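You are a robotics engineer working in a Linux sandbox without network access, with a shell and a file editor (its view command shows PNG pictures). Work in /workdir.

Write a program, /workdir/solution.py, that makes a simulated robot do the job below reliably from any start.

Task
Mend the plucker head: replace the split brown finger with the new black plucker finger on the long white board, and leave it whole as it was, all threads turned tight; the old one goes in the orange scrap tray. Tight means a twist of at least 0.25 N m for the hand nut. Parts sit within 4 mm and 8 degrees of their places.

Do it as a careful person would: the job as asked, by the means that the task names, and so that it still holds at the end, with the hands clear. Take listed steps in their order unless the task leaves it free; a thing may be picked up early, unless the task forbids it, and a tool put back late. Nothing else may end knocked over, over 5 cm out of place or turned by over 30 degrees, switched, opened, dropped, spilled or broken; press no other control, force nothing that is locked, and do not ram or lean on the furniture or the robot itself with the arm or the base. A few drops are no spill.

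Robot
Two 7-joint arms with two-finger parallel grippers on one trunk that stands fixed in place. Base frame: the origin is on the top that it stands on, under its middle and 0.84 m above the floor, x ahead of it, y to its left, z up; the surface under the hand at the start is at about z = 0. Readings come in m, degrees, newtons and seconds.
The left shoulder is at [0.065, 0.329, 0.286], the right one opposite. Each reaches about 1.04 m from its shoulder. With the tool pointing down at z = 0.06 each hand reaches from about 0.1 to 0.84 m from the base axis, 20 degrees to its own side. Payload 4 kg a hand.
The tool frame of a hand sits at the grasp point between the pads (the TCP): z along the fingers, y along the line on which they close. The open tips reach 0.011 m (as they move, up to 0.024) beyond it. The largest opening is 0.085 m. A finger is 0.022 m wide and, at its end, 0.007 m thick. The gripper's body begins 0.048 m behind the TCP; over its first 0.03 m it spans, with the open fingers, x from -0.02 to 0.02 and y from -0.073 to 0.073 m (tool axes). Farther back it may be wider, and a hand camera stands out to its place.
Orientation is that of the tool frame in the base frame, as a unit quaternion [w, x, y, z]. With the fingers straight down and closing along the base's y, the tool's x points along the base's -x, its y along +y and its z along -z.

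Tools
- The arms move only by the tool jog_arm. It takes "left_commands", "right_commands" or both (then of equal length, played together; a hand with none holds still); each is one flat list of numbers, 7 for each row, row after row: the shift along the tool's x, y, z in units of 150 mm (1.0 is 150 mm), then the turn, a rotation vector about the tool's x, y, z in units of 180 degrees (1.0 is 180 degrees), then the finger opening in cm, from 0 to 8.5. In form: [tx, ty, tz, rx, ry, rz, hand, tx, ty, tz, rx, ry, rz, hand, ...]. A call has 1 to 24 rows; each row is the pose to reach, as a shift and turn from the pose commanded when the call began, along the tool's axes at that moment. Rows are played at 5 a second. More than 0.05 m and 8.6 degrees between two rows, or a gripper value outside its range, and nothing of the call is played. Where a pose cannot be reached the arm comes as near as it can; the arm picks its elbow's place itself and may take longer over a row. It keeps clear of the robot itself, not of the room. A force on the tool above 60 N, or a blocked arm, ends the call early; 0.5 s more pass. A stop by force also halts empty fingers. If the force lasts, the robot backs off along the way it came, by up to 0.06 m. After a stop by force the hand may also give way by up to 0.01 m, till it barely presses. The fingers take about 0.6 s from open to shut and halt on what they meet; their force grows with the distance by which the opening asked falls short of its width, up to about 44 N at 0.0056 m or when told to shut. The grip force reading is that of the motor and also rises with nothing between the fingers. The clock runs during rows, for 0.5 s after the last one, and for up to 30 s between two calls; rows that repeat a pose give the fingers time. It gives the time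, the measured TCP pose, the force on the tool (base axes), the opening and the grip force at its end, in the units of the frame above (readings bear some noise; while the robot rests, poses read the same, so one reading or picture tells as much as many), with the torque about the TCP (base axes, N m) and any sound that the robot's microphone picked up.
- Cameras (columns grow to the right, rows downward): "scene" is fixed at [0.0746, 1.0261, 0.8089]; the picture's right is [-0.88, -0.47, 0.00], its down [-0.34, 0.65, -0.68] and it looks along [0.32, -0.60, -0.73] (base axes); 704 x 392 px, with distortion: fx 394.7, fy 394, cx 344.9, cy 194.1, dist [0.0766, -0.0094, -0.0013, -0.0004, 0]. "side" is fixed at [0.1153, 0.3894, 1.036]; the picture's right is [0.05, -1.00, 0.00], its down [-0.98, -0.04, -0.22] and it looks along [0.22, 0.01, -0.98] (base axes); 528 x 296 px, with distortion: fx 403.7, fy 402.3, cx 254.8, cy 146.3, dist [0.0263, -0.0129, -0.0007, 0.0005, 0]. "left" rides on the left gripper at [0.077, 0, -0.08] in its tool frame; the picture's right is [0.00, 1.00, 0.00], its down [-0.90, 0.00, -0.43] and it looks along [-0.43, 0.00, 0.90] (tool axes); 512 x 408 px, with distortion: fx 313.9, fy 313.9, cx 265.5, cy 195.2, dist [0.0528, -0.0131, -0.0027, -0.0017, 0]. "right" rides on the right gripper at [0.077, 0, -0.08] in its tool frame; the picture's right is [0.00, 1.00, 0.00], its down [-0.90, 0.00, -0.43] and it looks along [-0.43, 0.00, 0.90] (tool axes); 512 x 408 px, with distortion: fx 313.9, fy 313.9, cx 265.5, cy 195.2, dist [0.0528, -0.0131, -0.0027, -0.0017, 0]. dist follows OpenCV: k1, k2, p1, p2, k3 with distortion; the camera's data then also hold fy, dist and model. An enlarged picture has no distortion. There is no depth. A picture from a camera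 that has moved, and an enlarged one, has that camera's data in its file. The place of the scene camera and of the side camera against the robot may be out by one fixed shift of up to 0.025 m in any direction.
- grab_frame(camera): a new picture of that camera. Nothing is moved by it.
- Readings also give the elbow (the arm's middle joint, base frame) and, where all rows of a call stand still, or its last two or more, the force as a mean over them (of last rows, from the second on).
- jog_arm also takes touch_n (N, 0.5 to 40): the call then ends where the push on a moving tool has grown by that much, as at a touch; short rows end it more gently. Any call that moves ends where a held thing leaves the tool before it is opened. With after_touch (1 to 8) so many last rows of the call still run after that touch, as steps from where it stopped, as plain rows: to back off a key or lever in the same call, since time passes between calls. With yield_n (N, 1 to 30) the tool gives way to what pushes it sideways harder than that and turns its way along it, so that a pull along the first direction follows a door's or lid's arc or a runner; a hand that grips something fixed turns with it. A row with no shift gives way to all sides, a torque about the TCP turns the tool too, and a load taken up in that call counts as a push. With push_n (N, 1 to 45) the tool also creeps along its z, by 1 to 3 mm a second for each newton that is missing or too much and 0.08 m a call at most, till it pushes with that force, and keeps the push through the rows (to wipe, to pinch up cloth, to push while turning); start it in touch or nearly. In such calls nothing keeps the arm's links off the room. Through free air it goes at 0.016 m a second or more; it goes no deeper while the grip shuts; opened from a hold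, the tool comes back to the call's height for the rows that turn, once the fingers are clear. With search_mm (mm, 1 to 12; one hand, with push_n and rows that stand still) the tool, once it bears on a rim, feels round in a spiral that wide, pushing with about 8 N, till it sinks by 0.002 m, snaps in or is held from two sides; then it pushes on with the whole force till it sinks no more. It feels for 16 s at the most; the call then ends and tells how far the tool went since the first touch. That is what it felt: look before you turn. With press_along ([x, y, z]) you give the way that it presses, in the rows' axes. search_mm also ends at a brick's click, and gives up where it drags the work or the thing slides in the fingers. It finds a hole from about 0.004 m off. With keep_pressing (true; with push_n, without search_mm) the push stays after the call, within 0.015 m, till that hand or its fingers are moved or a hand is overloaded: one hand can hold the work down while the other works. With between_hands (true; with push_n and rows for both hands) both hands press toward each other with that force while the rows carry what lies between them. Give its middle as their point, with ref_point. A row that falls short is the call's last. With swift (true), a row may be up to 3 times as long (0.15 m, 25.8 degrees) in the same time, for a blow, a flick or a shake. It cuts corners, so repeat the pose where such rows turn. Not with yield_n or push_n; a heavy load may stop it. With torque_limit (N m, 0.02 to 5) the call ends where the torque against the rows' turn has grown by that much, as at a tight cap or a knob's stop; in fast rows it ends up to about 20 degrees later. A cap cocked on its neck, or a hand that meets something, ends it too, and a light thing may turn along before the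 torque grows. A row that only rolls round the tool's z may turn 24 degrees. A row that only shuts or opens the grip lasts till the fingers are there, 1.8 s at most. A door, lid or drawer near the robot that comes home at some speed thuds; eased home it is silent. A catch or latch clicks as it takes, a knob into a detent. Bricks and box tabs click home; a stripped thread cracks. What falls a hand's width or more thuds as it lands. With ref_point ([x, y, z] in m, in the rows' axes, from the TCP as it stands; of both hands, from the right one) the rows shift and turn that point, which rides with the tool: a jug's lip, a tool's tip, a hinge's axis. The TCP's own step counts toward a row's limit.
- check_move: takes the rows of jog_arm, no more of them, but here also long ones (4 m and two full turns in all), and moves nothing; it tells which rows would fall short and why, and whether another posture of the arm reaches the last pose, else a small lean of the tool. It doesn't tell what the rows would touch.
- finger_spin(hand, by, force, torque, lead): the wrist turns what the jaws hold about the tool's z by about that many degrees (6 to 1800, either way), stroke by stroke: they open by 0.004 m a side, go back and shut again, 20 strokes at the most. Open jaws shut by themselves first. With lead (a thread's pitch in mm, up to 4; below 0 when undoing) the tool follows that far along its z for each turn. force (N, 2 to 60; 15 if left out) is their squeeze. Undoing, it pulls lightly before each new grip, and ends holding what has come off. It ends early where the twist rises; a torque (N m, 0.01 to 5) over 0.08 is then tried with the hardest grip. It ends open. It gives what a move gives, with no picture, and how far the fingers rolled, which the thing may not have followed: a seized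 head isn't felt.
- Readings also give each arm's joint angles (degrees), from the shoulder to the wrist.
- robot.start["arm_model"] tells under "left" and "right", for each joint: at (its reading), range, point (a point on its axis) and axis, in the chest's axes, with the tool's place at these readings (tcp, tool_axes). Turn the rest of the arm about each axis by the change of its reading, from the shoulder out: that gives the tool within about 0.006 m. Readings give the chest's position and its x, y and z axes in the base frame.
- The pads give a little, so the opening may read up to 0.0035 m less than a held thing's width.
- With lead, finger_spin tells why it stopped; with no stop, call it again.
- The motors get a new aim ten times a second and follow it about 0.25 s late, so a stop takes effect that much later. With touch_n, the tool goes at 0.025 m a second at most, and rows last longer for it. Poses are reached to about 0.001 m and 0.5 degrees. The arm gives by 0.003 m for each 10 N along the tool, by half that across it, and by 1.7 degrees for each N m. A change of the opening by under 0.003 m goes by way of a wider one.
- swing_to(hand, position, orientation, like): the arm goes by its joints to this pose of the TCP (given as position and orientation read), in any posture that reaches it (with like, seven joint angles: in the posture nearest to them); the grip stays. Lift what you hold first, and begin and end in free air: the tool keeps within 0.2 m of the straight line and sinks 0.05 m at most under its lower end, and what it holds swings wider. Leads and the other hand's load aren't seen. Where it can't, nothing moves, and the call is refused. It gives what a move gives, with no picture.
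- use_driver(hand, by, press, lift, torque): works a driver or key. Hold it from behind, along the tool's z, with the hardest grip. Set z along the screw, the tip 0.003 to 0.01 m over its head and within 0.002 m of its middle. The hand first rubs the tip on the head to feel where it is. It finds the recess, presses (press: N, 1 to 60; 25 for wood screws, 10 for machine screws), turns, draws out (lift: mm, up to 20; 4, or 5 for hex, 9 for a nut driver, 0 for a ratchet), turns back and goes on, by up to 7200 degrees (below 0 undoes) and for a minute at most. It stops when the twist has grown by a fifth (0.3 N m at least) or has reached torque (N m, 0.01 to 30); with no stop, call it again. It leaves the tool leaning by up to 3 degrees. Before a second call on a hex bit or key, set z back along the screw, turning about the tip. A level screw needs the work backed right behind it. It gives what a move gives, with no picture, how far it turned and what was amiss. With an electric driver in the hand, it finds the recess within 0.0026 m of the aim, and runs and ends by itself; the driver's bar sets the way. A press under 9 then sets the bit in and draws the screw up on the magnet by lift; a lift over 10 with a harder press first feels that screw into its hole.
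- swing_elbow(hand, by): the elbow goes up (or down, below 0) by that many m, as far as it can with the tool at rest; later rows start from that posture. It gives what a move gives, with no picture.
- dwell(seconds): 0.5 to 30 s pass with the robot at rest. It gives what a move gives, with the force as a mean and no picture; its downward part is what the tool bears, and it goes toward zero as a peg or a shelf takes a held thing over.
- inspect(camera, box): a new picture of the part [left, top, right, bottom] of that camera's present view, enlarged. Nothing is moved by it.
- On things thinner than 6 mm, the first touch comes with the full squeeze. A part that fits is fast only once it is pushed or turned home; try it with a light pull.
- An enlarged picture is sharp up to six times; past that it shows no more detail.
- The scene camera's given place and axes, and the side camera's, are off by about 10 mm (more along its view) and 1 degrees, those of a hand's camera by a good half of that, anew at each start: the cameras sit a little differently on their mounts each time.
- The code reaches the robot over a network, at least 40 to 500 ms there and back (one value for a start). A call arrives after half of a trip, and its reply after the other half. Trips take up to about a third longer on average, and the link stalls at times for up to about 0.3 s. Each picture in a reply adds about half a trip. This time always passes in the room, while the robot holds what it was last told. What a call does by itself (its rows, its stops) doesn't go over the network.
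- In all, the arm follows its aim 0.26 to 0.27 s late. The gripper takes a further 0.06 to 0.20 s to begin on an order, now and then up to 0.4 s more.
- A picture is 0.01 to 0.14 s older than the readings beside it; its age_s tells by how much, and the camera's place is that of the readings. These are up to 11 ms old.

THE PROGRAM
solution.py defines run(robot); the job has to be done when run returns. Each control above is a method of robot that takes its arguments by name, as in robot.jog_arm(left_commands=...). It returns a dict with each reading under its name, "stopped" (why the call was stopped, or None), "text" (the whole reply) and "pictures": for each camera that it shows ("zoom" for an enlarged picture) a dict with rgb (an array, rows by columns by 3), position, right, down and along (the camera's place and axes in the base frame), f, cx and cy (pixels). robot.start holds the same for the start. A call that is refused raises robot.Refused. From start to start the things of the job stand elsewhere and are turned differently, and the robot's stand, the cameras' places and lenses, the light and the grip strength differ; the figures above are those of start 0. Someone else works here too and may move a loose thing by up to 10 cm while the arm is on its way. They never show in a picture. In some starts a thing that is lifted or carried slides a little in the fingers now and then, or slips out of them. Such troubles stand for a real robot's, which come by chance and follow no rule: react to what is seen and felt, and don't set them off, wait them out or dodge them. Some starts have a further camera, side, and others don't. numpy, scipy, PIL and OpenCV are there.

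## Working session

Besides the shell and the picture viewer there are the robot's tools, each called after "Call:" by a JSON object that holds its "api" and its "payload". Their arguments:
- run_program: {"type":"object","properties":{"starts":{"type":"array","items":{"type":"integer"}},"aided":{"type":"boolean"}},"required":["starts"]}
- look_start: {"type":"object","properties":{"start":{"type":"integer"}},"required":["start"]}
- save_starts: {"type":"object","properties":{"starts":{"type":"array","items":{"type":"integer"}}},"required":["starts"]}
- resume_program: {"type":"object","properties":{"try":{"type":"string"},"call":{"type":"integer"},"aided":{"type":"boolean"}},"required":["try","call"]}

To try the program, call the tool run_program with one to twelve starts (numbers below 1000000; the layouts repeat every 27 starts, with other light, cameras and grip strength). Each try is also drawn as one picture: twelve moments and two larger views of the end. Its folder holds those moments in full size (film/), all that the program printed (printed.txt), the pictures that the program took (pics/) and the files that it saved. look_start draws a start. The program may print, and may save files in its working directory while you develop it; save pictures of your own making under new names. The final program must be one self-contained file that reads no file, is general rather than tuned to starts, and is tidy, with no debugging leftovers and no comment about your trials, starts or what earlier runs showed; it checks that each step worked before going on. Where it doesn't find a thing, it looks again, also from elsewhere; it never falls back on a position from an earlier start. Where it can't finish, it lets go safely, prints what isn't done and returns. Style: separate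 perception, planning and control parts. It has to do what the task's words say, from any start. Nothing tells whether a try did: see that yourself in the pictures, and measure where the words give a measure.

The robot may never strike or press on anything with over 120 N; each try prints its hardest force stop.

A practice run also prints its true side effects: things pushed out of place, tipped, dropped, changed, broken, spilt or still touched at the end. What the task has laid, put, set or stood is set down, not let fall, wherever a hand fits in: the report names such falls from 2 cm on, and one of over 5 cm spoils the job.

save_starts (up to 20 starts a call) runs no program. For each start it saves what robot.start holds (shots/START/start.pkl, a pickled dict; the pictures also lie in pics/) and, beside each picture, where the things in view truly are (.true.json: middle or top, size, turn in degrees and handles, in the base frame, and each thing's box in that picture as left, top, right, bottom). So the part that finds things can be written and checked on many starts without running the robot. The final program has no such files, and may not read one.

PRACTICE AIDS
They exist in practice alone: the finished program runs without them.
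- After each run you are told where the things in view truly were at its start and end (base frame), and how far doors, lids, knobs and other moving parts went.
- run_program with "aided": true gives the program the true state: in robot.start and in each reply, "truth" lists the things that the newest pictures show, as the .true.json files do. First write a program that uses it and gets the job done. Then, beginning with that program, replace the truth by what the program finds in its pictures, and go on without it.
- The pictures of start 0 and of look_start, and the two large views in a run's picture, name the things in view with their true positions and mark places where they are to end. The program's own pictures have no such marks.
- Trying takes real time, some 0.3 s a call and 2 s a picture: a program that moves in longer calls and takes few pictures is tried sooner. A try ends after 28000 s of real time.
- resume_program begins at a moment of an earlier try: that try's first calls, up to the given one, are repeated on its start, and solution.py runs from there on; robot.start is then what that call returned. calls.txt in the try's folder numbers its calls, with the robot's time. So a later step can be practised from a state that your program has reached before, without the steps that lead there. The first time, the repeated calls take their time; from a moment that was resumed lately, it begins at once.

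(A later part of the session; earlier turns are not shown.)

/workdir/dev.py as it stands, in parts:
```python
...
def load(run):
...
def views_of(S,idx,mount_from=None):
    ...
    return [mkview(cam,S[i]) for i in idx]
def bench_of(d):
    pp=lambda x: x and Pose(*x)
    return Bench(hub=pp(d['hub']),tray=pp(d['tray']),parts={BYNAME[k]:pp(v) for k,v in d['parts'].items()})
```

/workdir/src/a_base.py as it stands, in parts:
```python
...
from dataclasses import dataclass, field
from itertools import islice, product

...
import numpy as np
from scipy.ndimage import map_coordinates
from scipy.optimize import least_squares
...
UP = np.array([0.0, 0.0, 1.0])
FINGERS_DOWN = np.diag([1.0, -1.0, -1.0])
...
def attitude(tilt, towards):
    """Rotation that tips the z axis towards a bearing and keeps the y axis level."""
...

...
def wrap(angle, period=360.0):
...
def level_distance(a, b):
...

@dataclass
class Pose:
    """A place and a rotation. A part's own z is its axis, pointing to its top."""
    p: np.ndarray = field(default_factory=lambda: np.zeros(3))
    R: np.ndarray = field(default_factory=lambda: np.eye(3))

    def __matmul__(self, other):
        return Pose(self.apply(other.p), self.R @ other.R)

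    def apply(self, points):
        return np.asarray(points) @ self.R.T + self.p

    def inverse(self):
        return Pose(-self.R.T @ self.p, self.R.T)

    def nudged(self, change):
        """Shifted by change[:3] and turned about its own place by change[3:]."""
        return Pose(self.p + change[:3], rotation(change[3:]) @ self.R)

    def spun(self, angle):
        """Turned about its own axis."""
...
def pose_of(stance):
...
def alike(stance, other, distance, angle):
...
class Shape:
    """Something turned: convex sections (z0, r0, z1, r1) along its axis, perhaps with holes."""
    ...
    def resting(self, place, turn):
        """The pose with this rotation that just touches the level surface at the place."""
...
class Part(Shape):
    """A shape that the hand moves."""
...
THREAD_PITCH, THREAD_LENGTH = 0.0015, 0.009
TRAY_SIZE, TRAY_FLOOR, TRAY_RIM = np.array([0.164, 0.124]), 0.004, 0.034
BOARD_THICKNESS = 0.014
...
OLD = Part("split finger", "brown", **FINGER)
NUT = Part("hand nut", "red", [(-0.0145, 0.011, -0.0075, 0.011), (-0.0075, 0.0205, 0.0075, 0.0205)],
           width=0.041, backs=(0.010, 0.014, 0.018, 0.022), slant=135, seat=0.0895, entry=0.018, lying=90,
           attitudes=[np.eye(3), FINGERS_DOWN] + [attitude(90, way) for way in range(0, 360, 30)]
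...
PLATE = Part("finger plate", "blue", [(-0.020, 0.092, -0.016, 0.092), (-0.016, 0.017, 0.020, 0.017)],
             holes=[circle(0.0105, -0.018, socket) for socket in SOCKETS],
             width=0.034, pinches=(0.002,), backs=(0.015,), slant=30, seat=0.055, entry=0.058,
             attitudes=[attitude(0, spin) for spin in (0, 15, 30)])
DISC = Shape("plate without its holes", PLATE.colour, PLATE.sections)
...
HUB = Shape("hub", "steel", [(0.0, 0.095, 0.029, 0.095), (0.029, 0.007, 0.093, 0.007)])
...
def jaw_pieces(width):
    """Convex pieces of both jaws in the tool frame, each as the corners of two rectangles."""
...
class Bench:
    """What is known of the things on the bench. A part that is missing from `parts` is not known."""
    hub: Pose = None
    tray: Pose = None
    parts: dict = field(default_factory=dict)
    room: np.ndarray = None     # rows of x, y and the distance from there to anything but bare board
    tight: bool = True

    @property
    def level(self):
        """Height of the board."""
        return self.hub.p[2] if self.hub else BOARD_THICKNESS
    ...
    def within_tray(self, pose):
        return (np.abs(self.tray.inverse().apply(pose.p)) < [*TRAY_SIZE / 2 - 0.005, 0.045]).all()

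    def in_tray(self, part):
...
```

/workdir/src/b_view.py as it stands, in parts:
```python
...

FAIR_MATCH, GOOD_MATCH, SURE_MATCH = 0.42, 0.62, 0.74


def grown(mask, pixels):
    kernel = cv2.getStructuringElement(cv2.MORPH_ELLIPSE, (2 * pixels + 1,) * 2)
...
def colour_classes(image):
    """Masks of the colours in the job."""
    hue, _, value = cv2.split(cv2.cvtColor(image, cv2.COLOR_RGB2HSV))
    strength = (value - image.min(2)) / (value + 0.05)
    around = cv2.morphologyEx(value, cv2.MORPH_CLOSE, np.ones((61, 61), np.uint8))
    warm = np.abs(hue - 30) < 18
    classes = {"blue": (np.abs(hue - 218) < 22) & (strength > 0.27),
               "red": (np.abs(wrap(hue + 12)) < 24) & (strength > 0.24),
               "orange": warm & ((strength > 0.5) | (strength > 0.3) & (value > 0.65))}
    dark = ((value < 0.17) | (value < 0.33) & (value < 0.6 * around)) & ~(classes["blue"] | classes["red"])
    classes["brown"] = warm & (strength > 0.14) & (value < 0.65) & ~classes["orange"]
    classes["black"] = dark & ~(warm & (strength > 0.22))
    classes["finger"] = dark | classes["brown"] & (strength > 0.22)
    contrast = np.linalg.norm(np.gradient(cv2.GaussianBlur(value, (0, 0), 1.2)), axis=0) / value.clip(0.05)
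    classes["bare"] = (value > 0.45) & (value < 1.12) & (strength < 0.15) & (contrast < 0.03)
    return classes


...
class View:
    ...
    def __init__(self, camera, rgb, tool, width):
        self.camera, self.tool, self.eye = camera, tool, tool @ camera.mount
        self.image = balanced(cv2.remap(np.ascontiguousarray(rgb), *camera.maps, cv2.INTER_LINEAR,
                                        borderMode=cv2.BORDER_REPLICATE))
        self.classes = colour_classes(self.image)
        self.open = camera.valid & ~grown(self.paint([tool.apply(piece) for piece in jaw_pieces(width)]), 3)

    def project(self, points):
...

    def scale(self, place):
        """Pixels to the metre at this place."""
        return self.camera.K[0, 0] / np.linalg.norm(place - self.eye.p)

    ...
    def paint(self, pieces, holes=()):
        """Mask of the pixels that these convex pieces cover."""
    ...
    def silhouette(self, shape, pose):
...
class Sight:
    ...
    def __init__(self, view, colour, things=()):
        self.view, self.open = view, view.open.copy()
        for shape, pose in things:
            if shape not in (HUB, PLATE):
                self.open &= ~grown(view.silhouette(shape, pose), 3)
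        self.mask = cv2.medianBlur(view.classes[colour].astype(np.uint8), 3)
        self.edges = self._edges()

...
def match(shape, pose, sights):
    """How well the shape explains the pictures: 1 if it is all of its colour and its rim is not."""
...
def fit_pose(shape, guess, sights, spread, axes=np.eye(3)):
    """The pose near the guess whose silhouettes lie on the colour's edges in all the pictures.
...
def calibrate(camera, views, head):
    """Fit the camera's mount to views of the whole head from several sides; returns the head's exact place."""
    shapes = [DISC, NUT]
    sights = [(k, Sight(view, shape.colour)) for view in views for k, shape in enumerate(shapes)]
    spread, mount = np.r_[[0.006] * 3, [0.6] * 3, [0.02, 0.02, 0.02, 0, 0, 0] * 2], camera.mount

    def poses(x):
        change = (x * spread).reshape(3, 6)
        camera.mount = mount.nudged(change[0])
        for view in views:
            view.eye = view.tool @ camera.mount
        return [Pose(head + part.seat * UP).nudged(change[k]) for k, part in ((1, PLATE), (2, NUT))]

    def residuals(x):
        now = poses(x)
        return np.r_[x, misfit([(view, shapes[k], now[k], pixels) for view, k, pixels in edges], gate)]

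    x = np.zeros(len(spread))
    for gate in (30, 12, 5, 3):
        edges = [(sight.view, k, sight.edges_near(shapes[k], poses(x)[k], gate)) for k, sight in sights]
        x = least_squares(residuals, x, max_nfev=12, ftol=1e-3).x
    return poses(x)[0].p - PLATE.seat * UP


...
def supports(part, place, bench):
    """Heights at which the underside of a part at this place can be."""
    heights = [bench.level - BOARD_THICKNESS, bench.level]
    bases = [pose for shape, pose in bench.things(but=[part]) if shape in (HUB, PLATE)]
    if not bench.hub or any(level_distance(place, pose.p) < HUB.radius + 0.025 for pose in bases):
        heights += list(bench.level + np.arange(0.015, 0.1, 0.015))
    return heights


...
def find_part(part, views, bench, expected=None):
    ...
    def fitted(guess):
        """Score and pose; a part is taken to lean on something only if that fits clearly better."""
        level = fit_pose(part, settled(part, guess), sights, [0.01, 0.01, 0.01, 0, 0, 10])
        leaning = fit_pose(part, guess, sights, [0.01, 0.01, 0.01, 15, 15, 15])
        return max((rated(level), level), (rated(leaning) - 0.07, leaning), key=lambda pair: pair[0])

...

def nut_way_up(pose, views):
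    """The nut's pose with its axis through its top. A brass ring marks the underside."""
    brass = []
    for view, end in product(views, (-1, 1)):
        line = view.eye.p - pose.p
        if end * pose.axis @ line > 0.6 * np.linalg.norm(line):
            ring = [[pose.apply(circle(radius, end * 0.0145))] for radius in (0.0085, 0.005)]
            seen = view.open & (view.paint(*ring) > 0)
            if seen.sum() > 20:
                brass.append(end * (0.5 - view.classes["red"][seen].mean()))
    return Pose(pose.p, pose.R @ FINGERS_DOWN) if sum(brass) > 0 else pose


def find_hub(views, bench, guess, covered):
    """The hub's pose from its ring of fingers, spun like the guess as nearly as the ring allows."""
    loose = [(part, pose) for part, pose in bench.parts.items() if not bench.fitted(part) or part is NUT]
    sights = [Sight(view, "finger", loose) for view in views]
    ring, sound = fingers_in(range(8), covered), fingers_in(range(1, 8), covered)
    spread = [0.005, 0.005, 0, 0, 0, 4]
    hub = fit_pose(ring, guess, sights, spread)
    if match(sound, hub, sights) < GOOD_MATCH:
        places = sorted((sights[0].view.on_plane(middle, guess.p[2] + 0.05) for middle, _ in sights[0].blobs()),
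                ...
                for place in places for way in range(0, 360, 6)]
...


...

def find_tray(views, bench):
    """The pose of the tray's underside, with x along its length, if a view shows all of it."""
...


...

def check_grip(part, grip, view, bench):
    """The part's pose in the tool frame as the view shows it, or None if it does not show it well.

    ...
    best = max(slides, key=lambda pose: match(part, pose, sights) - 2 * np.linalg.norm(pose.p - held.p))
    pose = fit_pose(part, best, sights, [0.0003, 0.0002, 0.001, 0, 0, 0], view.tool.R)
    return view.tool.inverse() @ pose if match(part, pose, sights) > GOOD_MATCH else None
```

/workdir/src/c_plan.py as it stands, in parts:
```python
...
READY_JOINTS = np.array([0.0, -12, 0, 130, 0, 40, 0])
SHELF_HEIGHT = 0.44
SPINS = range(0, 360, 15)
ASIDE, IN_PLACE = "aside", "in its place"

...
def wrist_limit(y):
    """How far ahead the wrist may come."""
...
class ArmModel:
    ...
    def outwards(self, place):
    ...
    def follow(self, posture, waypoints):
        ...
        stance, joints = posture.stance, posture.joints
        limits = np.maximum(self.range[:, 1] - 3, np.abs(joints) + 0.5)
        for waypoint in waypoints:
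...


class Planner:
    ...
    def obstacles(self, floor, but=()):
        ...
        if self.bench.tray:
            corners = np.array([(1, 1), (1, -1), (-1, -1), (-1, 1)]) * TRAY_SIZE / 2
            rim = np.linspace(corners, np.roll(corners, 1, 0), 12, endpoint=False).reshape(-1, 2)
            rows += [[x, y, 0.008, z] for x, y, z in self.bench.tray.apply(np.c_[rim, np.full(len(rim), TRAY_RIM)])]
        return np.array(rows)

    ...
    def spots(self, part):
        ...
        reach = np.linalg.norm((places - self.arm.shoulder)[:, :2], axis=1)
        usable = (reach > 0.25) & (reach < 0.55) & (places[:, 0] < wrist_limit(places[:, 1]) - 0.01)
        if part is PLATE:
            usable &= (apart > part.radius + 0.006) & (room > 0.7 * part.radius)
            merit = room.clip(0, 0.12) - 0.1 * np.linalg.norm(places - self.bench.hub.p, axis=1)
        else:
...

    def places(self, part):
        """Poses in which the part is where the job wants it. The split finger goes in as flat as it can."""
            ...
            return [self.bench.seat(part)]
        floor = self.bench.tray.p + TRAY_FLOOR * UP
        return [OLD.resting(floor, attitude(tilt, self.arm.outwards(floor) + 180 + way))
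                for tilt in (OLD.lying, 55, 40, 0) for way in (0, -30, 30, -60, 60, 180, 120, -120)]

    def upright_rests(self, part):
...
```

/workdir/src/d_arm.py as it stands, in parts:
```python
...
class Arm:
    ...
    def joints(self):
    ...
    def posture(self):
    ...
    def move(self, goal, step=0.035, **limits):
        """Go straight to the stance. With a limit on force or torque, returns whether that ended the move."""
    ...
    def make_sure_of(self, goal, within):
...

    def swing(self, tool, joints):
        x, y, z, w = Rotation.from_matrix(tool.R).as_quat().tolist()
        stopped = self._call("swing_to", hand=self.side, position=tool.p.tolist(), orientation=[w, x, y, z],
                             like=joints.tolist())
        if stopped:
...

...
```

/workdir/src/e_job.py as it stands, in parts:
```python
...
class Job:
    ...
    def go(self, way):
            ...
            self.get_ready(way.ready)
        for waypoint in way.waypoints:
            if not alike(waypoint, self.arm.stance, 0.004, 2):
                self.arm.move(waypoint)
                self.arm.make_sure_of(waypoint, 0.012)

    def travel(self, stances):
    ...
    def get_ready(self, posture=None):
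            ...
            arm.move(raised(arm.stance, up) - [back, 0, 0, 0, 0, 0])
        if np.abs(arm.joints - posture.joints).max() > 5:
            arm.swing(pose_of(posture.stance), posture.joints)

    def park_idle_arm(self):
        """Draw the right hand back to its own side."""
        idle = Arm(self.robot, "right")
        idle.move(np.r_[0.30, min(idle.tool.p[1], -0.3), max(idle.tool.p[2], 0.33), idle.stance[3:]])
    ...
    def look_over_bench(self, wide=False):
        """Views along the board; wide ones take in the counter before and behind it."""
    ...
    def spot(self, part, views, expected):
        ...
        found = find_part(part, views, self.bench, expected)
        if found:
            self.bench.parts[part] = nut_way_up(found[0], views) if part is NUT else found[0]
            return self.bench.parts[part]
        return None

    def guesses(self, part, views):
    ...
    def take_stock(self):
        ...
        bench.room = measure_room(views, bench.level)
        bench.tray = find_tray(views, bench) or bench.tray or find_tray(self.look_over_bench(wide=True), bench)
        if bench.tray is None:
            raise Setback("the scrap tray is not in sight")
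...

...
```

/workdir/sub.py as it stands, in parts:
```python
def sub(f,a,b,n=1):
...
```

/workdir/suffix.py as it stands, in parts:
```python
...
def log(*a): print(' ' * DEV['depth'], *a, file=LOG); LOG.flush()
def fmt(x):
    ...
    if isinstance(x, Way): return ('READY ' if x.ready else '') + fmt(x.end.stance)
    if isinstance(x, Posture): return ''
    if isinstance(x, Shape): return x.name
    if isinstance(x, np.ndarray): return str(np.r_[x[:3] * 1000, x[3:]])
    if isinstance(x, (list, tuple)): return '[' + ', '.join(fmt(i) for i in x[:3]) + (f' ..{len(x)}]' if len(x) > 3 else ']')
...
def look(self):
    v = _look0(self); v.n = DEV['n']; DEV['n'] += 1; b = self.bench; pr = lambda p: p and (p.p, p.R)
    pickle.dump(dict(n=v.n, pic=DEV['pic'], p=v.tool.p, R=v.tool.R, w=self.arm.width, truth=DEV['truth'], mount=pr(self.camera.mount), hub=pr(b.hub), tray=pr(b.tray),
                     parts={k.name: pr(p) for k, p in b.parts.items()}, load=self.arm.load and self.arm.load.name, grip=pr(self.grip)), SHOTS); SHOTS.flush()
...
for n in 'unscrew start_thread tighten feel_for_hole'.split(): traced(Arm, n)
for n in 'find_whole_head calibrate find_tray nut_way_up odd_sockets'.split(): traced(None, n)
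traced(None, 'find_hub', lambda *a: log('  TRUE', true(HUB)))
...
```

View /workdir/tmp/a.png

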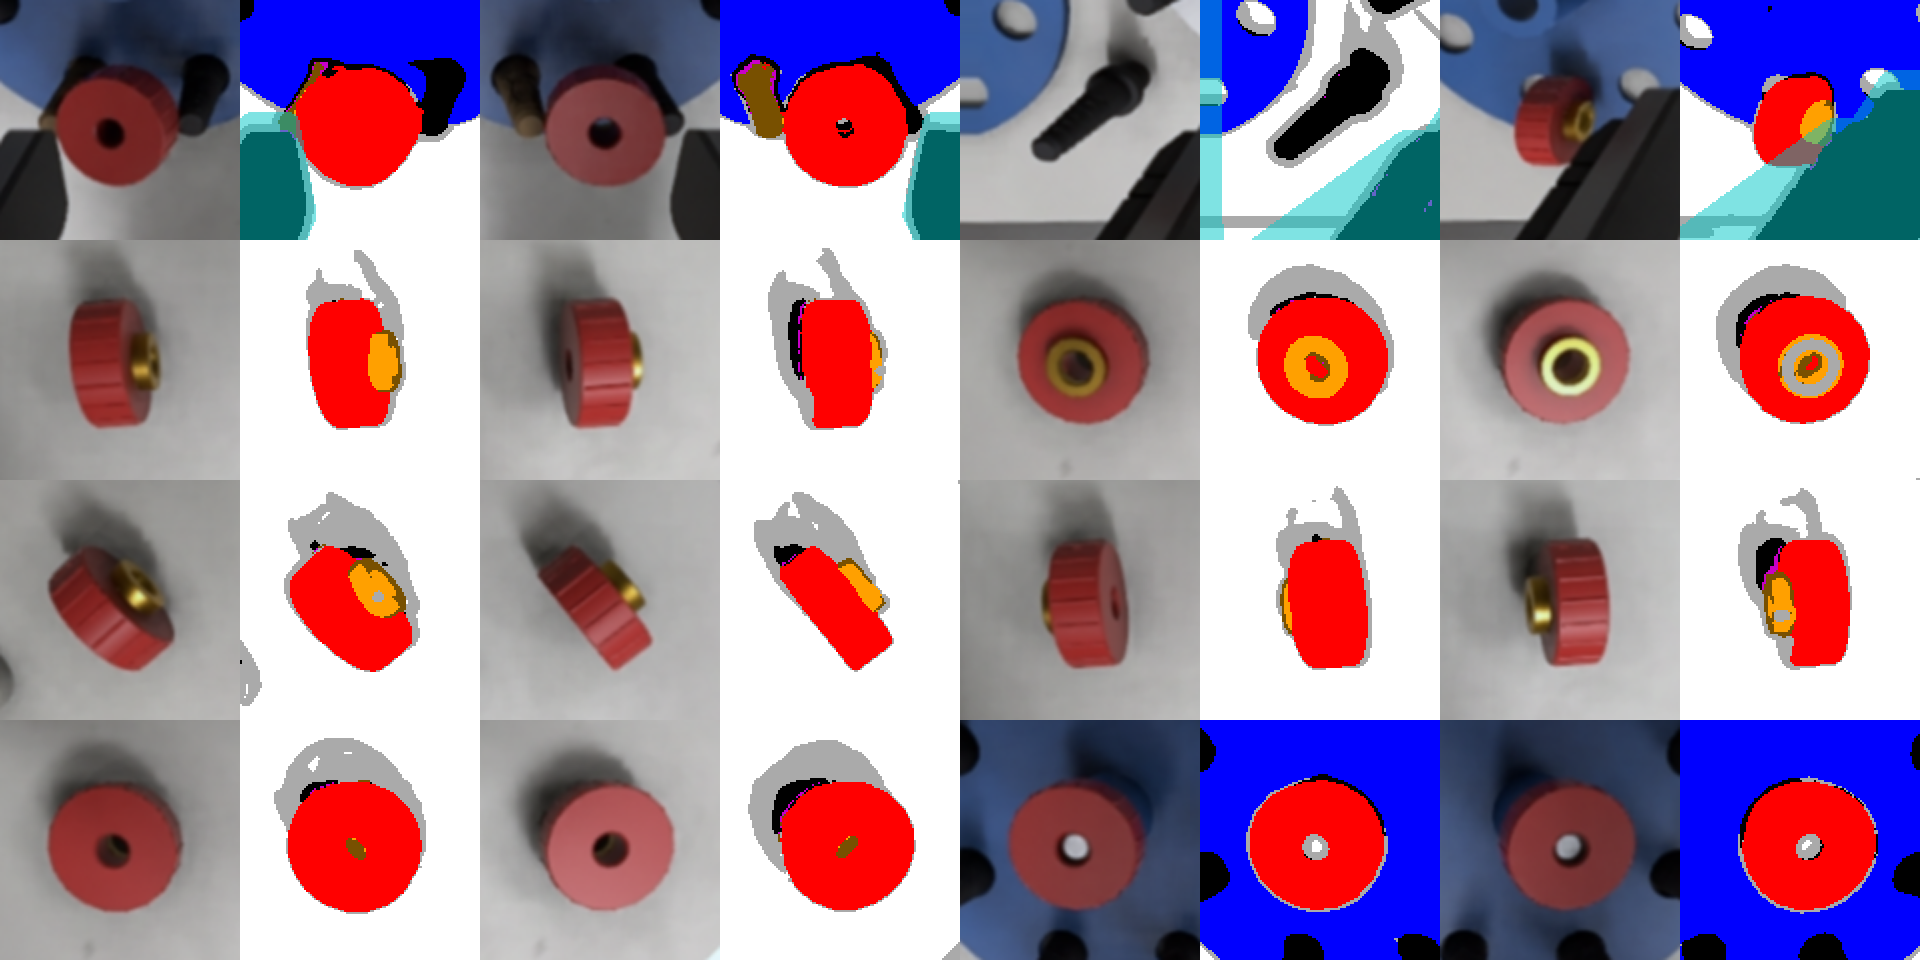

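```bash
cd /workdir; cat sub.py; cat fake.py; cat tmp/f5.py
```

```text
def sub(f,a,b,n=1):
    f={'A':'src/a_base.py','B':'src/b_view.py','P':'src/c_plan.py','D':'src/d_arm.py','J':'src/e_job.py'}.get(f,f)
    s=open(f).read(); assert s.count(a)>=1,(f,a); assert n==0 or s.count(a)==1,('many',f,a); open(f,'w').write(s.replace(a,b))
"""Kinematic stand-in for the robot, for logic tests. exec after dev.py."""
import copy
COL={'blue':(60,90,150),'red':(170,55,50),'black':(28,28,30),'brown':(95,70,45),'steel':(150,150,152),'finger':(28,28,30)}
def inside(shape,pose,pts,slack=0.0):
    q=pose.inverse().apply(pts); out=np.zeros(len(q),bool)
    for c in shape.copies:
        r=np.hypot(q[:,0]-c[0],q[:,1]-c[1])
        for z0,r0,z1,r1 in shape.sections:
            out|=(q[:,2]>z0+slack)&(q[:,2]<z1-slack)&(r<np.interp(q[:,2],[z0,z1],[r0,r1])-slack)
    r=np.hypot(q[:,0],q[:,1]); rs=np.min([np.hypot(q[:,0]-s[0],q[:,1]-s[1]) for s in SOCKETS],0)
    if shape is PLATE: out&=(rs>0.0115)&(r>0.009)
    if shape is NUT: out&=r>0.009
    if shape is HUB: out&=~((rs<0.0105)&(q[:,2]>0.0148))
    return out
def dense(shape):
    P=[]
    for c in shape.copies:
        for z0,r0,z1,r1 in shape.sections:
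            for f in np.linspace(0,1,4): P.append(circle(r0+(r1-r0)*f,z0+(z1-z0)*f,c,12 if r0<0.05 else 32))
    return np.vstack(P)
import mujoco
def geoms(shape):
    g=[]
    def cyl(z0,z1,r,c=(0,0)): g.append(f'<geom type="cylinder" size="{r} {(z1-z0)/2}" pos="{c[0]} {c[1]} {(z0+z1)/2}"/>')
    def box(z0,z1,r0,r1,a,w): 
        p=heading(a)*(r0+r1)/2; g.append(f'<geom type="box" size="{(r1-r0)/2} {w/2} {(z1-z0)/2}" pos="{p[0]} {p[1]} {(z0+z1)/2}" euler="0 0 {a}"/>')
    def ring(z0,z1,r0,r1,n):
        for k in range(n): box(z0,z1,r0,r1*np.cos(np.pi/n),360*k/n,2*r1*np.sin(np.pi/n))
    if shape is PLATE:
        ring(-.02,-.016,.0785,.092,32); ring(-.02,-.016,.012,.0585,16); ring(-.02,.02,.008,.017,10)
        for k in range(8): box(-.02,-.016,.052,.082,22.5+45*k,.029)
    elif shape is HUB:
        cyl(0,.015,.095); cyl(.015,.029,.058); ring(.015,.029,.078,.095,32); cyl(.029,.093,.006)
        for k in range(1,16): box(.015,.029,.055,.08,22.5*k,.033)
    else:
        for c in shape.copies:
            for z0,r0,z1,r1 in shape.sections:
                if r0==r1: cyl(z0,z1,r0,c)
                else:
                    zs=np.linspace(z0,z1,5)
                    for a,b in zip(zs[:-1],zs[1:]): cyl(a,b,np.interp((a+b)/2,[z0,z1],[r0,r1]),c)
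    return ''.join(g)
def xmlpose(p):
    x,y,z,w=Rotation.from_matrix(p.R).as_quat(); return f'pos="{p.p[0]} {p.p[1]} {p.p[2]}" quat="{w} {x} {y} {z}"'
def fall(part,pose,statics,tray,vel=np.zeros(6)):
    b=''.join(f'<body {xmlpose(q)}>{geoms(p)}</body>' for p,q in statics if p is not part)
    b+=f'<body {xmlpose(tray)}><geom type="box" size=".082 .062 .002" pos="0 0 .002"/>'+''.join(f'<geom type="box" size=".002 .062 .017" pos="{k*.08} 0 .017"/><geom type="box" size=".082 .002 .017" pos="0 {k*.06} .017"/>' for k in (-1,1))+'</body>'
    m=mujoco.MjModel.from_xml_string(f"""<mujoco><option timestep="0.001" cone="elliptic"/><default><geom friction="0.6 0.005 0.0003" condim="6" solref="0.005 1" density="1100"/></default><worldbody>
    <geom type="plane" size="3 3 .1"/><geom type="box" size=".15 .44 .007" pos=".33 .47 .007"/><geom type="box" size=".01 .19 .15" pos=".52 .41 .15"/><geom type="cylinder" size=".06 .15" pos=".065 .329 .15"/>
    <geom type="cylinder" size=".012 .006" pos=".37 .17 .02"/>{b}<body {xmlpose(pose)}><freejoint/>{geoms(part)}</body></worldbody></mujoco>""")
    d=mujoco.MjData(m); d.qvel[:]=vel; mujoco.mj_step(m,d,2500); w,x,y,z=d.qpos[3:]
    return Pose(d.qpos[:3].copy(),Rotation.from_quat([x,y,z,w]).as_matrix())
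class Fake:
    class Refused(Exception): pass
    def __init__(s,start=0,spare=None,hook=None,verbose=False):
        d=pickle.load(open(f'/workdir/shots/{start}/start.pkl','rb')); s.start=d; s.hook=hook; s.verbose=verbose
        s.rng=np.random.default_rng(start)
        d['pictures']['left']['dist']=np.zeros(5)
        s.model=ArmModel(d,'left'); s.joints=np.array(d['left_joint angles']); s.tool=s.model.forward(s.joints)[0]
        w,x,y,z=d['left_orientation']; t0=Pose(np.array(d['left_position']),Rotation.from_quat([x,y,z,w]).as_matrix())
        s.cam=Camera(d['pictures']['left'],t0); s.cam.mount=s.cam.mount.nudged(np.r_[s.rng.normal(0,.003,3),s.rng.normal(0,.3,3)])
        s.w=0.085; s.t=0; s.right={k:v for k,v in d.items() if k.startswith('right')}
        s.vel=np.zeros(3); s.world=Bench(hub=Pose(np.array([.37,.33,.014]),attitude(0,157.5)),tray=Pose(np.array([.34,.77,.014]),attitude(0,90)))
        s.world.parts={p:s.world.seat(p) for p in (OLD,PLATE,NUT)}; s.world.parts[NEW]=spare or Pose(np.array([.299,.186,.049]))
        s.held=None; s.grip=None; s.turns=6.0; s.warn=[]; s.pics=0; s.calls=0; s.ring=fingers_in(range(1,8),False)
        s.D={p:dense(p) for p in (OLD,NEW,NUT,PLATE,HUB,s.ring)}; s.last=None
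    def note(s,m):
        if m not in s.warn: s.warn.append(m); print('   !!',round(s.t),m,s.tool.p)
    def ground(s,pts):
        h=np.where((pts[:,0]>.18)&(pts[:,0]<.48)&(pts[:,1]>.03)&(pts[:,1]<.91),.014,0.)
        q=np.abs(s.world.tray.inverse().apply(pts)[:,:2])-TRAY_SIZE/2; m=q.max(1)
        return np.where(m<-0.004,.018,np.where(m<0,.048,h))
    def statics(s): return [(p,q) for p,q in s.world.parts.items() if p is not s.held]+[(HUB,s.world.hub),(s.ring,s.world.hub)]
    def contact(s,tool):
        hp=tool.apply(hand_points(s.w))
        if (hp[:,2]<s.ground(hp)).any(): return 'hand-ground'
        for p,q in s.statics():
            if inside(p,q,hp,0.0003).any(): return 'hand-'+p.name
        if s.held:
            pose=tool@s.grip; pts=pose.apply(s.D[s.held])
            if s.held is NUT and s.turns>0 and abs(pose.p[2]-s.world.parts[NUT].p[2])>0.0005: return 'thread'
            if s.held is NUT and s.turns<=0 and level_distance(pose.p,s.world.hub.p)<0.003 and 0.09<pose.p[2]<0.1123: return 'thread start'
            if (pts[:,2]<s.ground(pts)-0.0003).any(): return 'part-ground'
            for p,q in s.statics():
                if inside(p,q,pts,0.0004).any() or inside(s.held,pose,q.apply(s.D[p]),0.0004).any(): return 'part-'+p.name
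        return None
    def reading(s,stopped=None):
        x,y,z,w=Rotation.from_matrix(s.tool.R).as_quat(); s.calls+=1
        return {**s.right,'t':s.t,'stopped':stopped,'left_position':s.tool.p.round(4).tolist(),'left_orientation':[w,x,y,z],'left_gripper_width':s.w,'left_joint angles':s.joints.tolist(),'left_ft_force':[0,0,0]}
    def ik(s,goal):
        j=s.joints
        for _ in range(3):
            tool,points,axes=s.model.forward(j); sl=np.hstack([np.cross(axes,tool.p-points),axes])
            e=np.r_[goal.p-tool.p,cv2.Rodrigues(goal.R@tool.R.T)[0].ravel()]
            j=j+np.degrees(sl@np.linalg.solve(sl.T@sl+1e-4*np.eye(6),e))
            j=np.clip(j,*s.model.range.T)
        return j
    def set_jaws(s,w):
        if s.held and w>s.held.width+0.001:
            p=s.held; pose=s.world.parts[p]; s.held=None
            if p is NUT and s.turns>0: pass
            elif p in (NEW,OLD,PLATE) and s.world.fitted(p): s.world.parts[p]=s.world.seat(p)
            else:
                s.world.parts[p]=new=fall(p,pose,s.statics(),s.world.tray)
                if np.linalg.norm(new.p-pose.p)>0.004: print('   settles from',pose.p,round(pose.tilt),'to',new.p,round(new.tilt))
        if not s.held and w<s.w:
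            for p,q in s.world.parts.items():
                g=s.tool.inverse()@q; c=min((g.apply(z*UP) for z in p.pinches),key=lambda c:np.hypot(c[0],c[2]-0.015))
                if w<p.width<=s.w+1e-4 and abs(c[0])<0.012 and abs(c[1])<s.w/2-p.width/2+0.002 and -0.01<c[2]<0.028:
                    if abs(c[1])>0.003: s.note(f'grasp off by {c[1]:.4f}')
                    g.p[1]=0; s.held,s.grip=p,g; break
        s.w=s.held.width if s.held else w
    def drop(s,pose=None,vel=np.zeros(3)):
        p=s.held; s.held=None; s.w=0.0
        s.world.parts[p]=pose=pose or fall(p,s.world.parts[p],s.statics(),s.world.tray,np.r_[vel+s.rng.normal(0,.03,3),s.rng.normal(0,2 if p is not PLATE else .3,3)])
        print('   -- dropped',p.name,pose.p,round(pose.tilt))
    def jog_arm(s,left_commands=None,right_commands=None,**o):
        if right_commands is not None:
            r=np.array(right_commands).reshape(-1,7)[-1]; s.right['right_position']=(np.array(s.right['right_position'])+np.diag([-1,1,-1])@r[:3]*.15).tolist(); return s.reading()
        rows=np.array(left_commands).reshape(-1,7); assert 1<=len(rows)<=24
        prev=np.zeros(7)
        for r in rows:
            if np.linalg.norm(r[:3]-prev[:3])*.15>0.05 or np.linalg.norm(rotation_vector(rotation(r[3:6]*180)@rotation(prev[3:6]*180).T))>8.6 or not 0<=r[6]<=8.5: raise s.Refused(f'row too long {r} {prev}')
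            prev=r
        base=s.tool; prev=np.zeros(7); s.t+=0.7; s.set_jaws(rows[0,6]/100); before=s.contact(s.tool)
        for r in rows:
            s.t+=0.2; n=max(1,int(np.ceil(np.linalg.norm(r[:3]-prev[:3])*.15/(0.0006 if 'touch_n' in o else 0.012))))
            for f in np.linspace(0,1,n+1)[1:]:
                x=prev+(r-prev)*f; goal=base@Pose(x[:3]*.15,rotation(x[3:6]*180))
                j=s.ik(goal); tool=s.model.forward(j)[0]; c=s.contact(tool)
                if c and c!=before and not ('push_n' in o):
                    if 'touch_n' in o:
                        if s.verbose: print('   touch',c,s.tool.p)
                        return s.reading('the force on the tool changed by as much as was asked')
                    s.note('hit '+c)
                if s.held is NUT and 'push_n' in o and level_distance(s.world.parts[NUT].p,s.world.hub.p)<0.003 and s.world.parts[NUT].tilt<8:
                    s.turns+=max(0,rotation_vector(s.tool.R.T@tool.R)[2])/360
                s.vel=(tool.p-s.tool.p)*n/0.2*(0.2 if 'touch_n' in o else 1); s.joints,s.tool=j,tool
                if s.model.forward(j)[1][3,0]>0.37: s.note('elbow')
                wr=s.model.wrist(tool)
                if wr[0]>(0.385 if wr[1]<0.5 else 0.356): s.note('shelf')
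                if s.held and not (s.held is NUT and s.turns>0): s.world.parts[s.held]=s.tool@s.grip
                if s.hook and s.hook(s): return s.reading('the held thing left the tool')
            prev=r
        return s.reading()
    def swing_to(s,hand,position,orientation,like):
        s.joints=np.array(like); s.tool=s.model.forward(s.joints)[0]; s.t+=4
        if s.held: s.world.parts[s.held]=s.tool@s.grip
        return s.reading()
    def swing_elbow(s,hand,by): return s.reading()
    def finger_spin(s,hand,by,lead,force,torque=None):
        if not s.held: s.set_jaws(0)
        if s.held is not NUT: s.w=0.02; return s.reading('the grip shut on nothing')
        s.t+=60; new=np.clip(s.turns+np.sign(by)*2.1,0,6); dz=-(new-s.turns)*.0015; s.turns=new
        for k in range(10):
            s.joints=s.ik(Pose(s.tool.p+UP*dz/10,rotation(UP*np.sign(by)*-0.1*(170-abs(s.joints[6])*0-np.sign(by)*s.joints[6]))@s.tool.R)); s.tool=s.model.forward(s.joints)[0]
        s.world.parts[NUT]=Pose(s.world.seat(NUT).p+UP*(6-new)*.0015,(s.tool@s.grip).R); s.grip=s.tool.inverse()@s.world.parts[NUT]
        if new==0: return s.reading('it has come off its thread and is still held')
        s.held=None; s.w=0.062
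        return s.reading('the twist at the wrist rose to the torque asked for' if new==6 else None)
    def grab_frame(s,camera):
        s.pics+=1; s.t+=0.3
        v=View.__new__(View); v.camera=s.cam; v.eye=s.tool@s.cam.mount
        im=np.full((816,1024,3),82,np.uint8)
        def fill(pts,col,tgt=im):
            if (((pts-v.eye.p)@v.eye.R)[:,2]>0.012).all(): cv2.fillConvexPoly(tgt,np.round((v.outline(pts)*2+0.5)*8).astype(np.int32),col,cv2.LINE_8,3)
        for y in np.arange(.03,.90,.04): fill(np.array([(a,b,.014) for a in (.18,.48) for b in (y,y+.04)]),(200,200,200))
        fill(s.world.tray.apply([(a*.082,b*.062,z) for a in(-1,1) for b in(-1,1) for z in (0,.034)]),(205,110,40))
        fill(circle(.012,.02,(.37,.17)),(120,120,120))
        fill(circle(.09,0,(.62,.3),48),COL['blue']); fill(circle(.02,0,(.62,.3)),COL['red'])
        items=[]
        for p,q in list(s.world.parts.items())+[(HUB,s.world.hub),(s.ring,s.world.hub)]:
            for c in p.copies:
                for z0,r0,z1,r1 in p.sections:
                    zs=np.linspace(z0,z1,max(2,int((z1-z0)/.004)+1)) if r0<.05 else [z0,z1]
                    for a,b in zip(zs[:-1],zs[1:]):
                        pts=q.apply(np.vstack([circle(np.interp(z,[z0,z1],[r0,r1]),z,c,48 if r0>.05 else 20) for z in (a,b)]))
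                        items.append((pts[:,2].mean(),pts,COL[p.colour],[q.apply(h) for h in p.holes] if r0>.05 else []))
            if p is NUT:
                for e in (-1,1):
                    z=.0075 if e>0 else -.0145
                    if e*q.axis@(v.eye.p-q.apply(z*UP))>0: items.append((q.p[2]+.0152,q.apply(circle(.004 if e>0 else .009,z)),(170,140,70),[]))
        for pc in jaw_pieces(s.w)[:2]: items.append((1,s.tool.apply(pc),(30,30,30),[]))
        for _,pts,col,holes in sorted(items,key=lambda i:i[0]):
            if holes:
                m=np.zeros(im.shape[:2],np.uint8); fill(pts,1,m)
                for h in holes: fill(h,0,m)
                im[m>0]=col
            else: fill(pts,col)
        im=cv2.resize(im,(512,408),interpolation=cv2.INTER_AREA); s.last=im
        return {'pictures':{'left':{'rgb':im}}}
    def verdict(s):
        w=s.world; return dict(ok=bool(w.in_tray(OLD) and w.fitted(NEW) and w.fitted(PLATE) and w.fitted(NUT) and s.turns==6),t=round(s.t),calls=s.calls,pics=s.pics,warn=s.warn)
# random drops in the fake: f5.py seed ...
exec(open('dev.py').read()); exec(open('fake.py').read())
import os,io,contextlib
seed=int(sys.argv[1]); os.makedirs(f'runs/fake_{seed}',exist_ok=True); os.chdir(f'runs/fake_{seed}'); exec(open('/workdir/suffix.py').read()); os.chdir('/workdir')
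L={0:(.299,.186),1:(.477,.182),3:(.414,.153),5:(.429,.091),7:(.229,.341),9:(.286,.132),14:(.451,.205),17:(.455,.112),19:(.417,.468),20:(.247,.202),22:(.218,.397),25:(.219,.318),26:(.273,.454),11:(.537,.167),18:(.538,.183)}
rng=np.random.default_rng(seed); k=rng.choice(list(L)); MOST_SETBACKS=9; MOST_STEPS=40
sp=NEW.resting(np.r_[L[k],0],attitude(98,0)) if k in (11,18) else Pose(np.r_[L[k],.049])
st=dict(part=None,left=0,n=0,drops=0)
def hook(s):
    if s.held is not st['part']: st.update(part=s.held,n=0,left=rng.uniform(0.02,0.3) if s.held and rng.random()<0.6 and st['drops']<4 else 9)
    if s.held and not (s.held is NUT and s.turns>0) and not s.world.fitted(s.held,above=s.held.entry):
        p=s.tool.p
        if 'p' in st and st['n']: st['left']-=np.linalg.norm(p-st['p'])
        st['p']=p; st['n']+=1
        if st['left']<0: print('   (at',s.world.parts[s.held].p,')'); s.drop(vel=s.vel); st['drops']+=1; return True
r=Fake(k,sp,hook); t=time.time(); run(r); print('RESULT',seed,k,r.verdict(),round(time.time()-t))
```

```bash
cd /workdir; cat > tmp/e1.py <<'E'
from sub import sub
# ---- shapes
sub('A','''NUT = Part("hand nut", "red", [(-0.0145, 0.011, -0.0075, 0.011), (-0.0075, 0.0205, 0.0075, 0.0205)],
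           width''','''BOSS = Shape("the nut's underside", "brass", [(-0.0145, 0.0095, -0.0075, 0.0095)])
KNOB = Shape("the nut without its boss", "red", [(-0.0075, 0.0205, 0.0075, 0.0205)])
NUT = Part("hand nut", "red", BOSS.sections + KNOB.sections,
           width''')
sub('A','TRAY_SIZE, TRAY_FLOOR, TRAY_RIM = np.array([0.164, 0.124]), 0.004, 0.034','TRAY_LENGTH, TRAY_FLOOR, TRAY_RIM = 0.17, 0.004, 0.034')
sub('A','''@dataclass
class Bench:''','''@dataclass
class Tray:
    """As much of the tray as lies open: rows of x, y and the distance from there to the edge."""
    cells: np.ndarray

    @property
    def middle(self):
        return self.cells[self.cells[:, 2] > 0.95 * self.cells[:, 2].max(), :2].mean(0)

    @property
    def edge(self):
        return self.cells[self.cells[:, 2] < 0.003, :2]

    def depth(self, place):
        """How far inside the opening a place is; negative outside it."""
        return (self.cells[:, 2] - np.linalg.norm(self.cells[:, :2] - place[:2], axis=1)).max()


@dataclass
class Bench:''')
sub('A','    tray: Pose = None','    tray: Tray = None')
sub('A','''        return (np.abs(self.tray.inverse().apply(pose.p)) < [*TRAY_SIZE / 2 - 0.005, 0.045]).all()''',
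'''        return self.tray.depth(pose.p) > 0.003 and pose.p[2] < self.level + 0.045''')
# ---- perception
sub('B','''               "orange": warm''','''               "brass": (np.abs(hue - 45) < 27) & (strength > 0.2),
               "orange": warm''')
sub('B','''        self.camera, self.tool, self.eye = camera, tool, tool @ camera.mount
''','''        self.camera, self.tool, self.width = camera, tool, width
''')
sub('B','''        self.open = camera.valid & ~grown(self.paint([tool.apply(piece) for piece in jaw_pieces(width)]), 3)
''','''        self.aim()

    def aim(self):
        """Work out from the camera's mount where it looks from, and which pixels the jaws leave open."""
        self.eye = self.tool @ self.camera.mount
        self.open = self.camera.valid & ~grown(self.paint(map(self.tool.apply, jaw_pieces(self.width))), 3)
''')
sub('B','''    def scale(self, place):''','''    def from_above(self, mask, height):
        """The open part of a mask as it falls on the GRID at this height."""
        pixels = self.project(np.dstack([GRID, np.full(GRID.shape[:2], height)])).astype(np.float32)
        return cv2.remap((mask & self.open).astype(np.uint8), pixels[..., 0], pixels[..., 1], cv2.INTER_NEAREST)

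    def scale(self, place):''')
sub('B','''FAIR_MATCH, GOOD_MATCH, SURE_MATCH = 0.42, 0.62, 0.74
''','''FAIR_MATCH, GOOD_MATCH, SURE_MATCH = 0.42, 0.62, 0.74
CELL = 0.0025
GRID = np.dstack(np.mgrid[0.1:0.6:CELL, -0.1:1.0:CELL])     # places on the part of the counter in reach
''')
sub('B','''        self.mask = cv2.medianBlur(view.classes[colour]''','''        if colour == NUT.colour:
            self.open &= ~grown(view.classes[BOSS.colour], 2)
        self.mask = cv2.medianBlur(view.classes[colour]''')
sub('B','''    shapes = [DISC, NUT]''','''    shapes = [DISC, KNOB]''')
sub('B','''    return poses(x)[0].p - PLATE.seat * UP
''','''    plate = poses(x)[0]
    for view in views:
        view.aim()
    return plate.p - PLATE.seat * UP


def nut_way_up(pose, views):
    """The nut's pose with its axis through its top, as told by the brass boss on its underside."""
    def evidence(pose):
        total = 0
        for view in views:
            shows = view.open & (view.silhouette(BOSS, pose) > 0)
            if pose.axis @ (view.eye.p - pose.apply(-0.0075 * UP)) > 0:
                shows &= view.silhouette(KNOB, pose) == 0
            total += 2.5 * np.count_nonzero(shows & view.classes[BOSS.colour]) - np.count_nonzero(shows)
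        return total

    return max(pose, Pose(pose.p, pose.R @ FINGERS_DOWN), key=evidence)


def fit_part(part, guess, sights, spread):
    """A part's pose near the guess. The plate's spin and the nut's way up do not show in their outlines."""
    pose = fit_pose({PLATE: DISC, NUT: KNOB}.get(part, part), guess, sights, spread)
    if part is PLATE:
        pose = max((pose.spun(angle) for angle in range(-21, 24, 3)), key=lambda pose: match(PLATE, pose, sights))
        return fit_pose(PLATE, pose, sights, [0.001, 0.001, 0.001, 0, 0, 1])
    return nut_way_up(pose, [sight.view for sight in sights]) if part is NUT else pose
''')
s=open('src/b_view.py').read()
a=s.index('def nut_way_up(pose, views):\n    """The nut\'s pose with its axis through its top. A brass'); b=s.index('def find_hub')
s=s[:a]+s[b:]
a=s.index('def find_tray'); b=s.index('def check_grip')
s=s[:a]+'''def patches_of(cells):
    """The connected patches of a map, the largest first."""
    count, labels = cv2.connectedComponents(cells)
    sizes = np.bincount(labels.ravel())
    return (labels == k for k in sorted(range(1, count), key=lambda k: -sizes[k]))


def depths(patch):
    """Rows of x, y and the distance from there to the outside of the patch, as a map."""
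    return np.dstack([GRID, CELL * cv2.distanceTransform(patch.astype(np.uint8), cv2.DIST_L2, 5)])


def find_tray(views, level):
    """Where the views show orange at the height of the tray's rim, and none of them shows white."""
    orange, warm, white = (np.max([view.from_above(view.classes[colour], level + TRAY_RIM) for view in views], 0)
                           for colour in ("orange", "brown", "bare"))
    cells = cv2.morphologyEx((orange | warm) & ~white, cv2.MORPH_OPEN, np.ones((3, 3), np.uint8))
    for patch in islice(patches_of(cells), 4):
        tray = Tray(depths(binary_fill_holes(patch))[binary_fill_holes(patch)])
        length = max(cv2.minAreaRect(tray.edge.astype(np.float32))[1])
        if orange[patch].mean() > 0.5 and tray.depth(tray.middle) > 0.014 and 0.08 < length < TRAY_LENGTH + 0.04:
            return tray
    return None


def measure_room(views, level):
    """Rows of x, y and the distance from there to the nearest place that no view shows as bare board."""
    bare = np.max([view.from_above(~grown(~(view.classes["bare"] & view.open), 5), level) for view in views], 0)
    large = takewhile(lambda patch: patch.sum() * CELL ** 2 > 0.02, patches_of(bare))
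    return depths(sum(large, np.zeros_like(bare)))[::4, ::4].reshape(-1, 3)


'''+s[b:]
open('src/b_view.py','w').write(s)
sub('A','from itertools import islice, product','from itertools import islice, product, takewhile')
sub('A','import map_coordinates','import binary_fill_holes, map_coordinates')
sub('B','''        level = fit_pose(part, settled''','''        level = fit_part(part, settled''')
sub('B','''        leaning = fit_pose(part, guess''','''        leaning = fit_part(part, guess''')
sub('B','''    if not bench.hub or any(level_distance(place, pose.p) < HUB.radius + 0.025 for pose in bases):
''','''    if (any(level_distance(place, pose.p) < HUB.radius + 0.025 for pose in bases)
            or bench.tray.depth(place) > -0.02):
''')
sub('B','''    pose = fit_pose(part, best, sights, [0.0003''','''    pose = fit_pose(KNOB if part is NUT else part, best, sights, [0.0003''')
# ---- planning
sub('P','''np.abs(joints) + 0.5)''','''np.abs(joints) + 4)''')
sub('P','''            corners = np.array([(1, 1), (1, -1), (-1, -1), (-1, 1)]) * TRAY_SIZE / 2
            rim = np.linspace(corners, np.roll(corners, 1, 0), 12, endpoint=False).reshape(-1, 2)
            rows += [[x, y, 0.008, z] for x, y, z in self.bench.tray.apply(np.c_[rim, np.full(len(rim), TRAY_RIM)])]
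''','''            rows += [[x, y, 0.005, self.bench.level + TRAY_RIM + LID_THICKNESS] for x, y in self.bench.tray.edge[::3]]
''')
sub('P','SHELF_HEIGHT = 0.44\n','SHELF_HEIGHT = 0.44\nLID_THICKNESS = 0.009       # allowed for whatever may lie on the tray\'s rim\n')
sub('P','''        floor = self.bench.tray.p + TRAY_FLOOR * UP
        return [OLD.resting(floor, attitude(tilt, self.arm.outwards(floor) + 180 + way))
                for tilt in (OLD.lying, 55, 40, 0) for way in (0, -30, 30, -60, 60, 180, 120, -120)]
''','''        floor = np.r_[self.bench.tray.middle, self.bench.level + TRAY_FLOOR]
        tilts = (OLD.lying, 55, 40) if self.bench.tray.depth(floor) > 0.045 else ()
        return [OLD.resting(floor, attitude(tilt, self.arm.outwards(floor) + 180 + way))
                for tilt, way in [*product(tilts, (0, -30, 30, -60, 60, 180, 120, -120)), (0, 0)]]
''')
sub('P','''        usable = (reach > 0.25) & (reach < 0.55) & (places[:, 0] < wrist_limit(places[:, 1]) - 0.01)
''','''        from_hub = np.linalg.norm(places - self.bench.hub.p, axis=1)
        usable = (reach > 0.25) & (from_hub < 0.3) & (places[:, 0] < wrist_limit(places[:, 1]) - 0.01)
''')
sub('P','0.1 * np.linalg.norm(places - self.bench.hub.p, axis=1)','0.1 * from_hub',0)
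# ---- job
sub('J','''        for waypoint in way.waypoints:
            if not alike(waypoint, self.arm.stance, 0.004, 2):
                self.arm.move(waypoint)
                self.arm.make_sure_of(waypoint, 0.012)
''','''        for passed, waypoint in zip([self.arm.stance] + way.waypoints, way.waypoints):
            if not alike(waypoint, self.arm.stance, 0.004, 2):
                self.arm.make_sure_of(passed, 0.012)
                self.arm.move(waypoint)
''')
sub('J','''        if np.abs(arm.joints - posture.joints).max() > 5:
            arm.swing(pose_of(posture.stance), posture.joints)
''','''        if np.abs(arm.joints - posture.joints).max() > 5:
            try:
                arm.swing(posture)
            except Setback:
                arm.move(posture.stance)
''')
sub('D','''    def swing(self, tool, joints):
        x, y''','''    def swing(self, posture):
        tool = pose_of(posture.stance)
        x, y''')
sub('D','like=joints.tolist()','like=posture.joints.tolist()')
sub('J','''        if found:
            self.bench.parts[part] = nut_way_up(found[0], views) if part is NUT else found[0]
            return self.bench.parts[part]
        return None
''','''        if not found:
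            return None
        turned = wrap(found[0].spin - self.bench.hub.spin)
        self.bench.parts[part] = found[0].spun(wrap(turned, 45) - turned) if part is PLATE else found[0]
        return self.bench.parts[part]
''')
sub('J','''        bench.tray = find_tray(views, bench) or bench.tray or find_tray(self.look_over_bench(wide=True), bench)
''','''        bench.tray = (find_tray(views, bench.level) or bench.tray
                      or find_tray(self.look_over_bench(wide=True), bench.level))
''')
sub('suffix.py','tray=pr(b.tray)','tray=b.tray and b.tray.cells')
sub('suffix.py',"    if isinstance(x, Posture): return ''\n","    if isinstance(x, Posture): return ''\n    if isinstance(x, Tray): return f'tray {x.middle*1000} {x.depth(x.middle)*1000:.0f}'\n")
sub('suffix.py',"find_tray nut_way_up odd","find_tray odd")
sub('dev.py',"tray=pp(d['tray'])","tray=tray_of(d['tray'])")
sub('dev.py',"def bench_of(d):","""def tray_of(t):
    if t is None: return None
    if not isinstance(t,tuple): return Tray(t)
    patch=(np.abs(Pose(*t).inverse().apply(np.dstack([GRID,GRID[...,0]*0]))[...,:2])<[.085,.065]).all(-1); return Tray(depths(patch)[patch])
def bench_of(d):""")
sub('fake.py',"w.in_tray(OLD)","(np.abs(w.tray.inverse().apply(w.parts[OLD].p))<[.08,.06,.045]).all()")
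sub('fake.py',"import copy\n","import copy\nTRAY_SIZE=np.array([0.164,0.124])\n")
E
python3 tmp/e1.py; cat > tmp/t1.py <<'E'
exec(open('dev.py').read())
import re
ims=[]
for run in sorted(glob.glob('runs/017*')):
    run=run[5:]; S=load(run); L=open(f'runs/{run}/log.txt').read()
    out=[]
    for m in list(re.finditer(r'find_tray \[v(\d+), v\d+, v\d+ \.\.(\d)\]',L))[:7]:
        i=int(m[1]); V=views_of(S,range(i,i+int(m[2])),max(i+3,10)); t=find_tray(V,0.0143)
        out.append(t and (*(t.middle*1000).round().astype(int).tolist(),round(t.depth(t.middle)*1000),round(len(t.cells)*CELL**2*1e4)))
    print(run,out)
E
python3 tmp/t1.py
```

```text
017_start27 [(347, 771, 70, 236), (346, 770, 69, 235), (347, 766, 71, 233), (347, 770, 72, 237), (347, 771, 70, 234)]
017_start28 [(347, 769, 73, 241), (348, 769, 72, 240), (348, 770, 72, 240), (348, 770, 73, 242), (349, 769, 72, 241), (348, 767, 73, 240), (348, 773, 73, 242)]
017_start32 [(342, 769, 66, 224), (342, 769, 66, 225), (342, 769, 67, 226), (342, 770, 67, 226), (342, 770, 67, 225), (342, 771, 66, 225), (342, 770, 67, 226)]
017_start34 [(344, 771, 66, 229), (343, 771, 68, 230), (344, 768, 69, 230), (344, 771, 67, 228), (344, 771, 67, 230), (344, 768, 66, 227), (344, 770, 66, 227)]
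017_start38 [(344, 773, 69, 230), (345, 770, 70, 232), (345, 769, 69, 230), (346, 768, 69, 232), (345, 770, 70, 232), (346, 771, 68, 231), (345, 772, 69, 231)]
017_start41 [(346, 769, 68, 233), (345, 771, 69, 232), (345, 769, 67, 227), (346, 772, 69, 230), (346, 770, 69, 231), (346, 772, 69, 230), (346, 771, 68, 231)]
017_start44 [(347, 769, 71, 235), (347, 770, 72, 238), (347, 771, 71, 239), None, (347, 768, 72, 237), (348, 770, 72, 238), (347, 768, 72, 236)]
017_start45 [(348, 766, 73, 240), (347, 768, 72, 240), (347, 769, 74, 241), (347, 771, 73, 241), (347, 768, 75, 239), (346, 769, 71, 240), (347, 768, 71, 240)]
017_start46 [(347, 765, 70, 237), (342, 774, 66, 229), (342, 774, 67, 231), (343, 772, 67, 229), (343, 771, 66, 228), (342, 771, 66, 226), (343, 772, 67, 226)]
017_start49 [(385, 706, 21, 48), (384, 706, 21, 49), (386, 707, 20, 48), (387, 707, 21, 48)]
017_start52 [(346, 768, 70, 233), (347, 771, 71, 234), (347, 770, 71, 233), (347, 772, 72, 234), (347, 770, 69, 234), (347, 772, 72, 234), (347, 772, 72, 234)]
017_start53 [(347, 768, 72, 237), (347, 769, 72, 237), (347, 769, 71, 235), (348, 772, 71, 237), (344, 767, 66, 229), (344, 767, 66, 229), (348, 767, 72, 235)]
```

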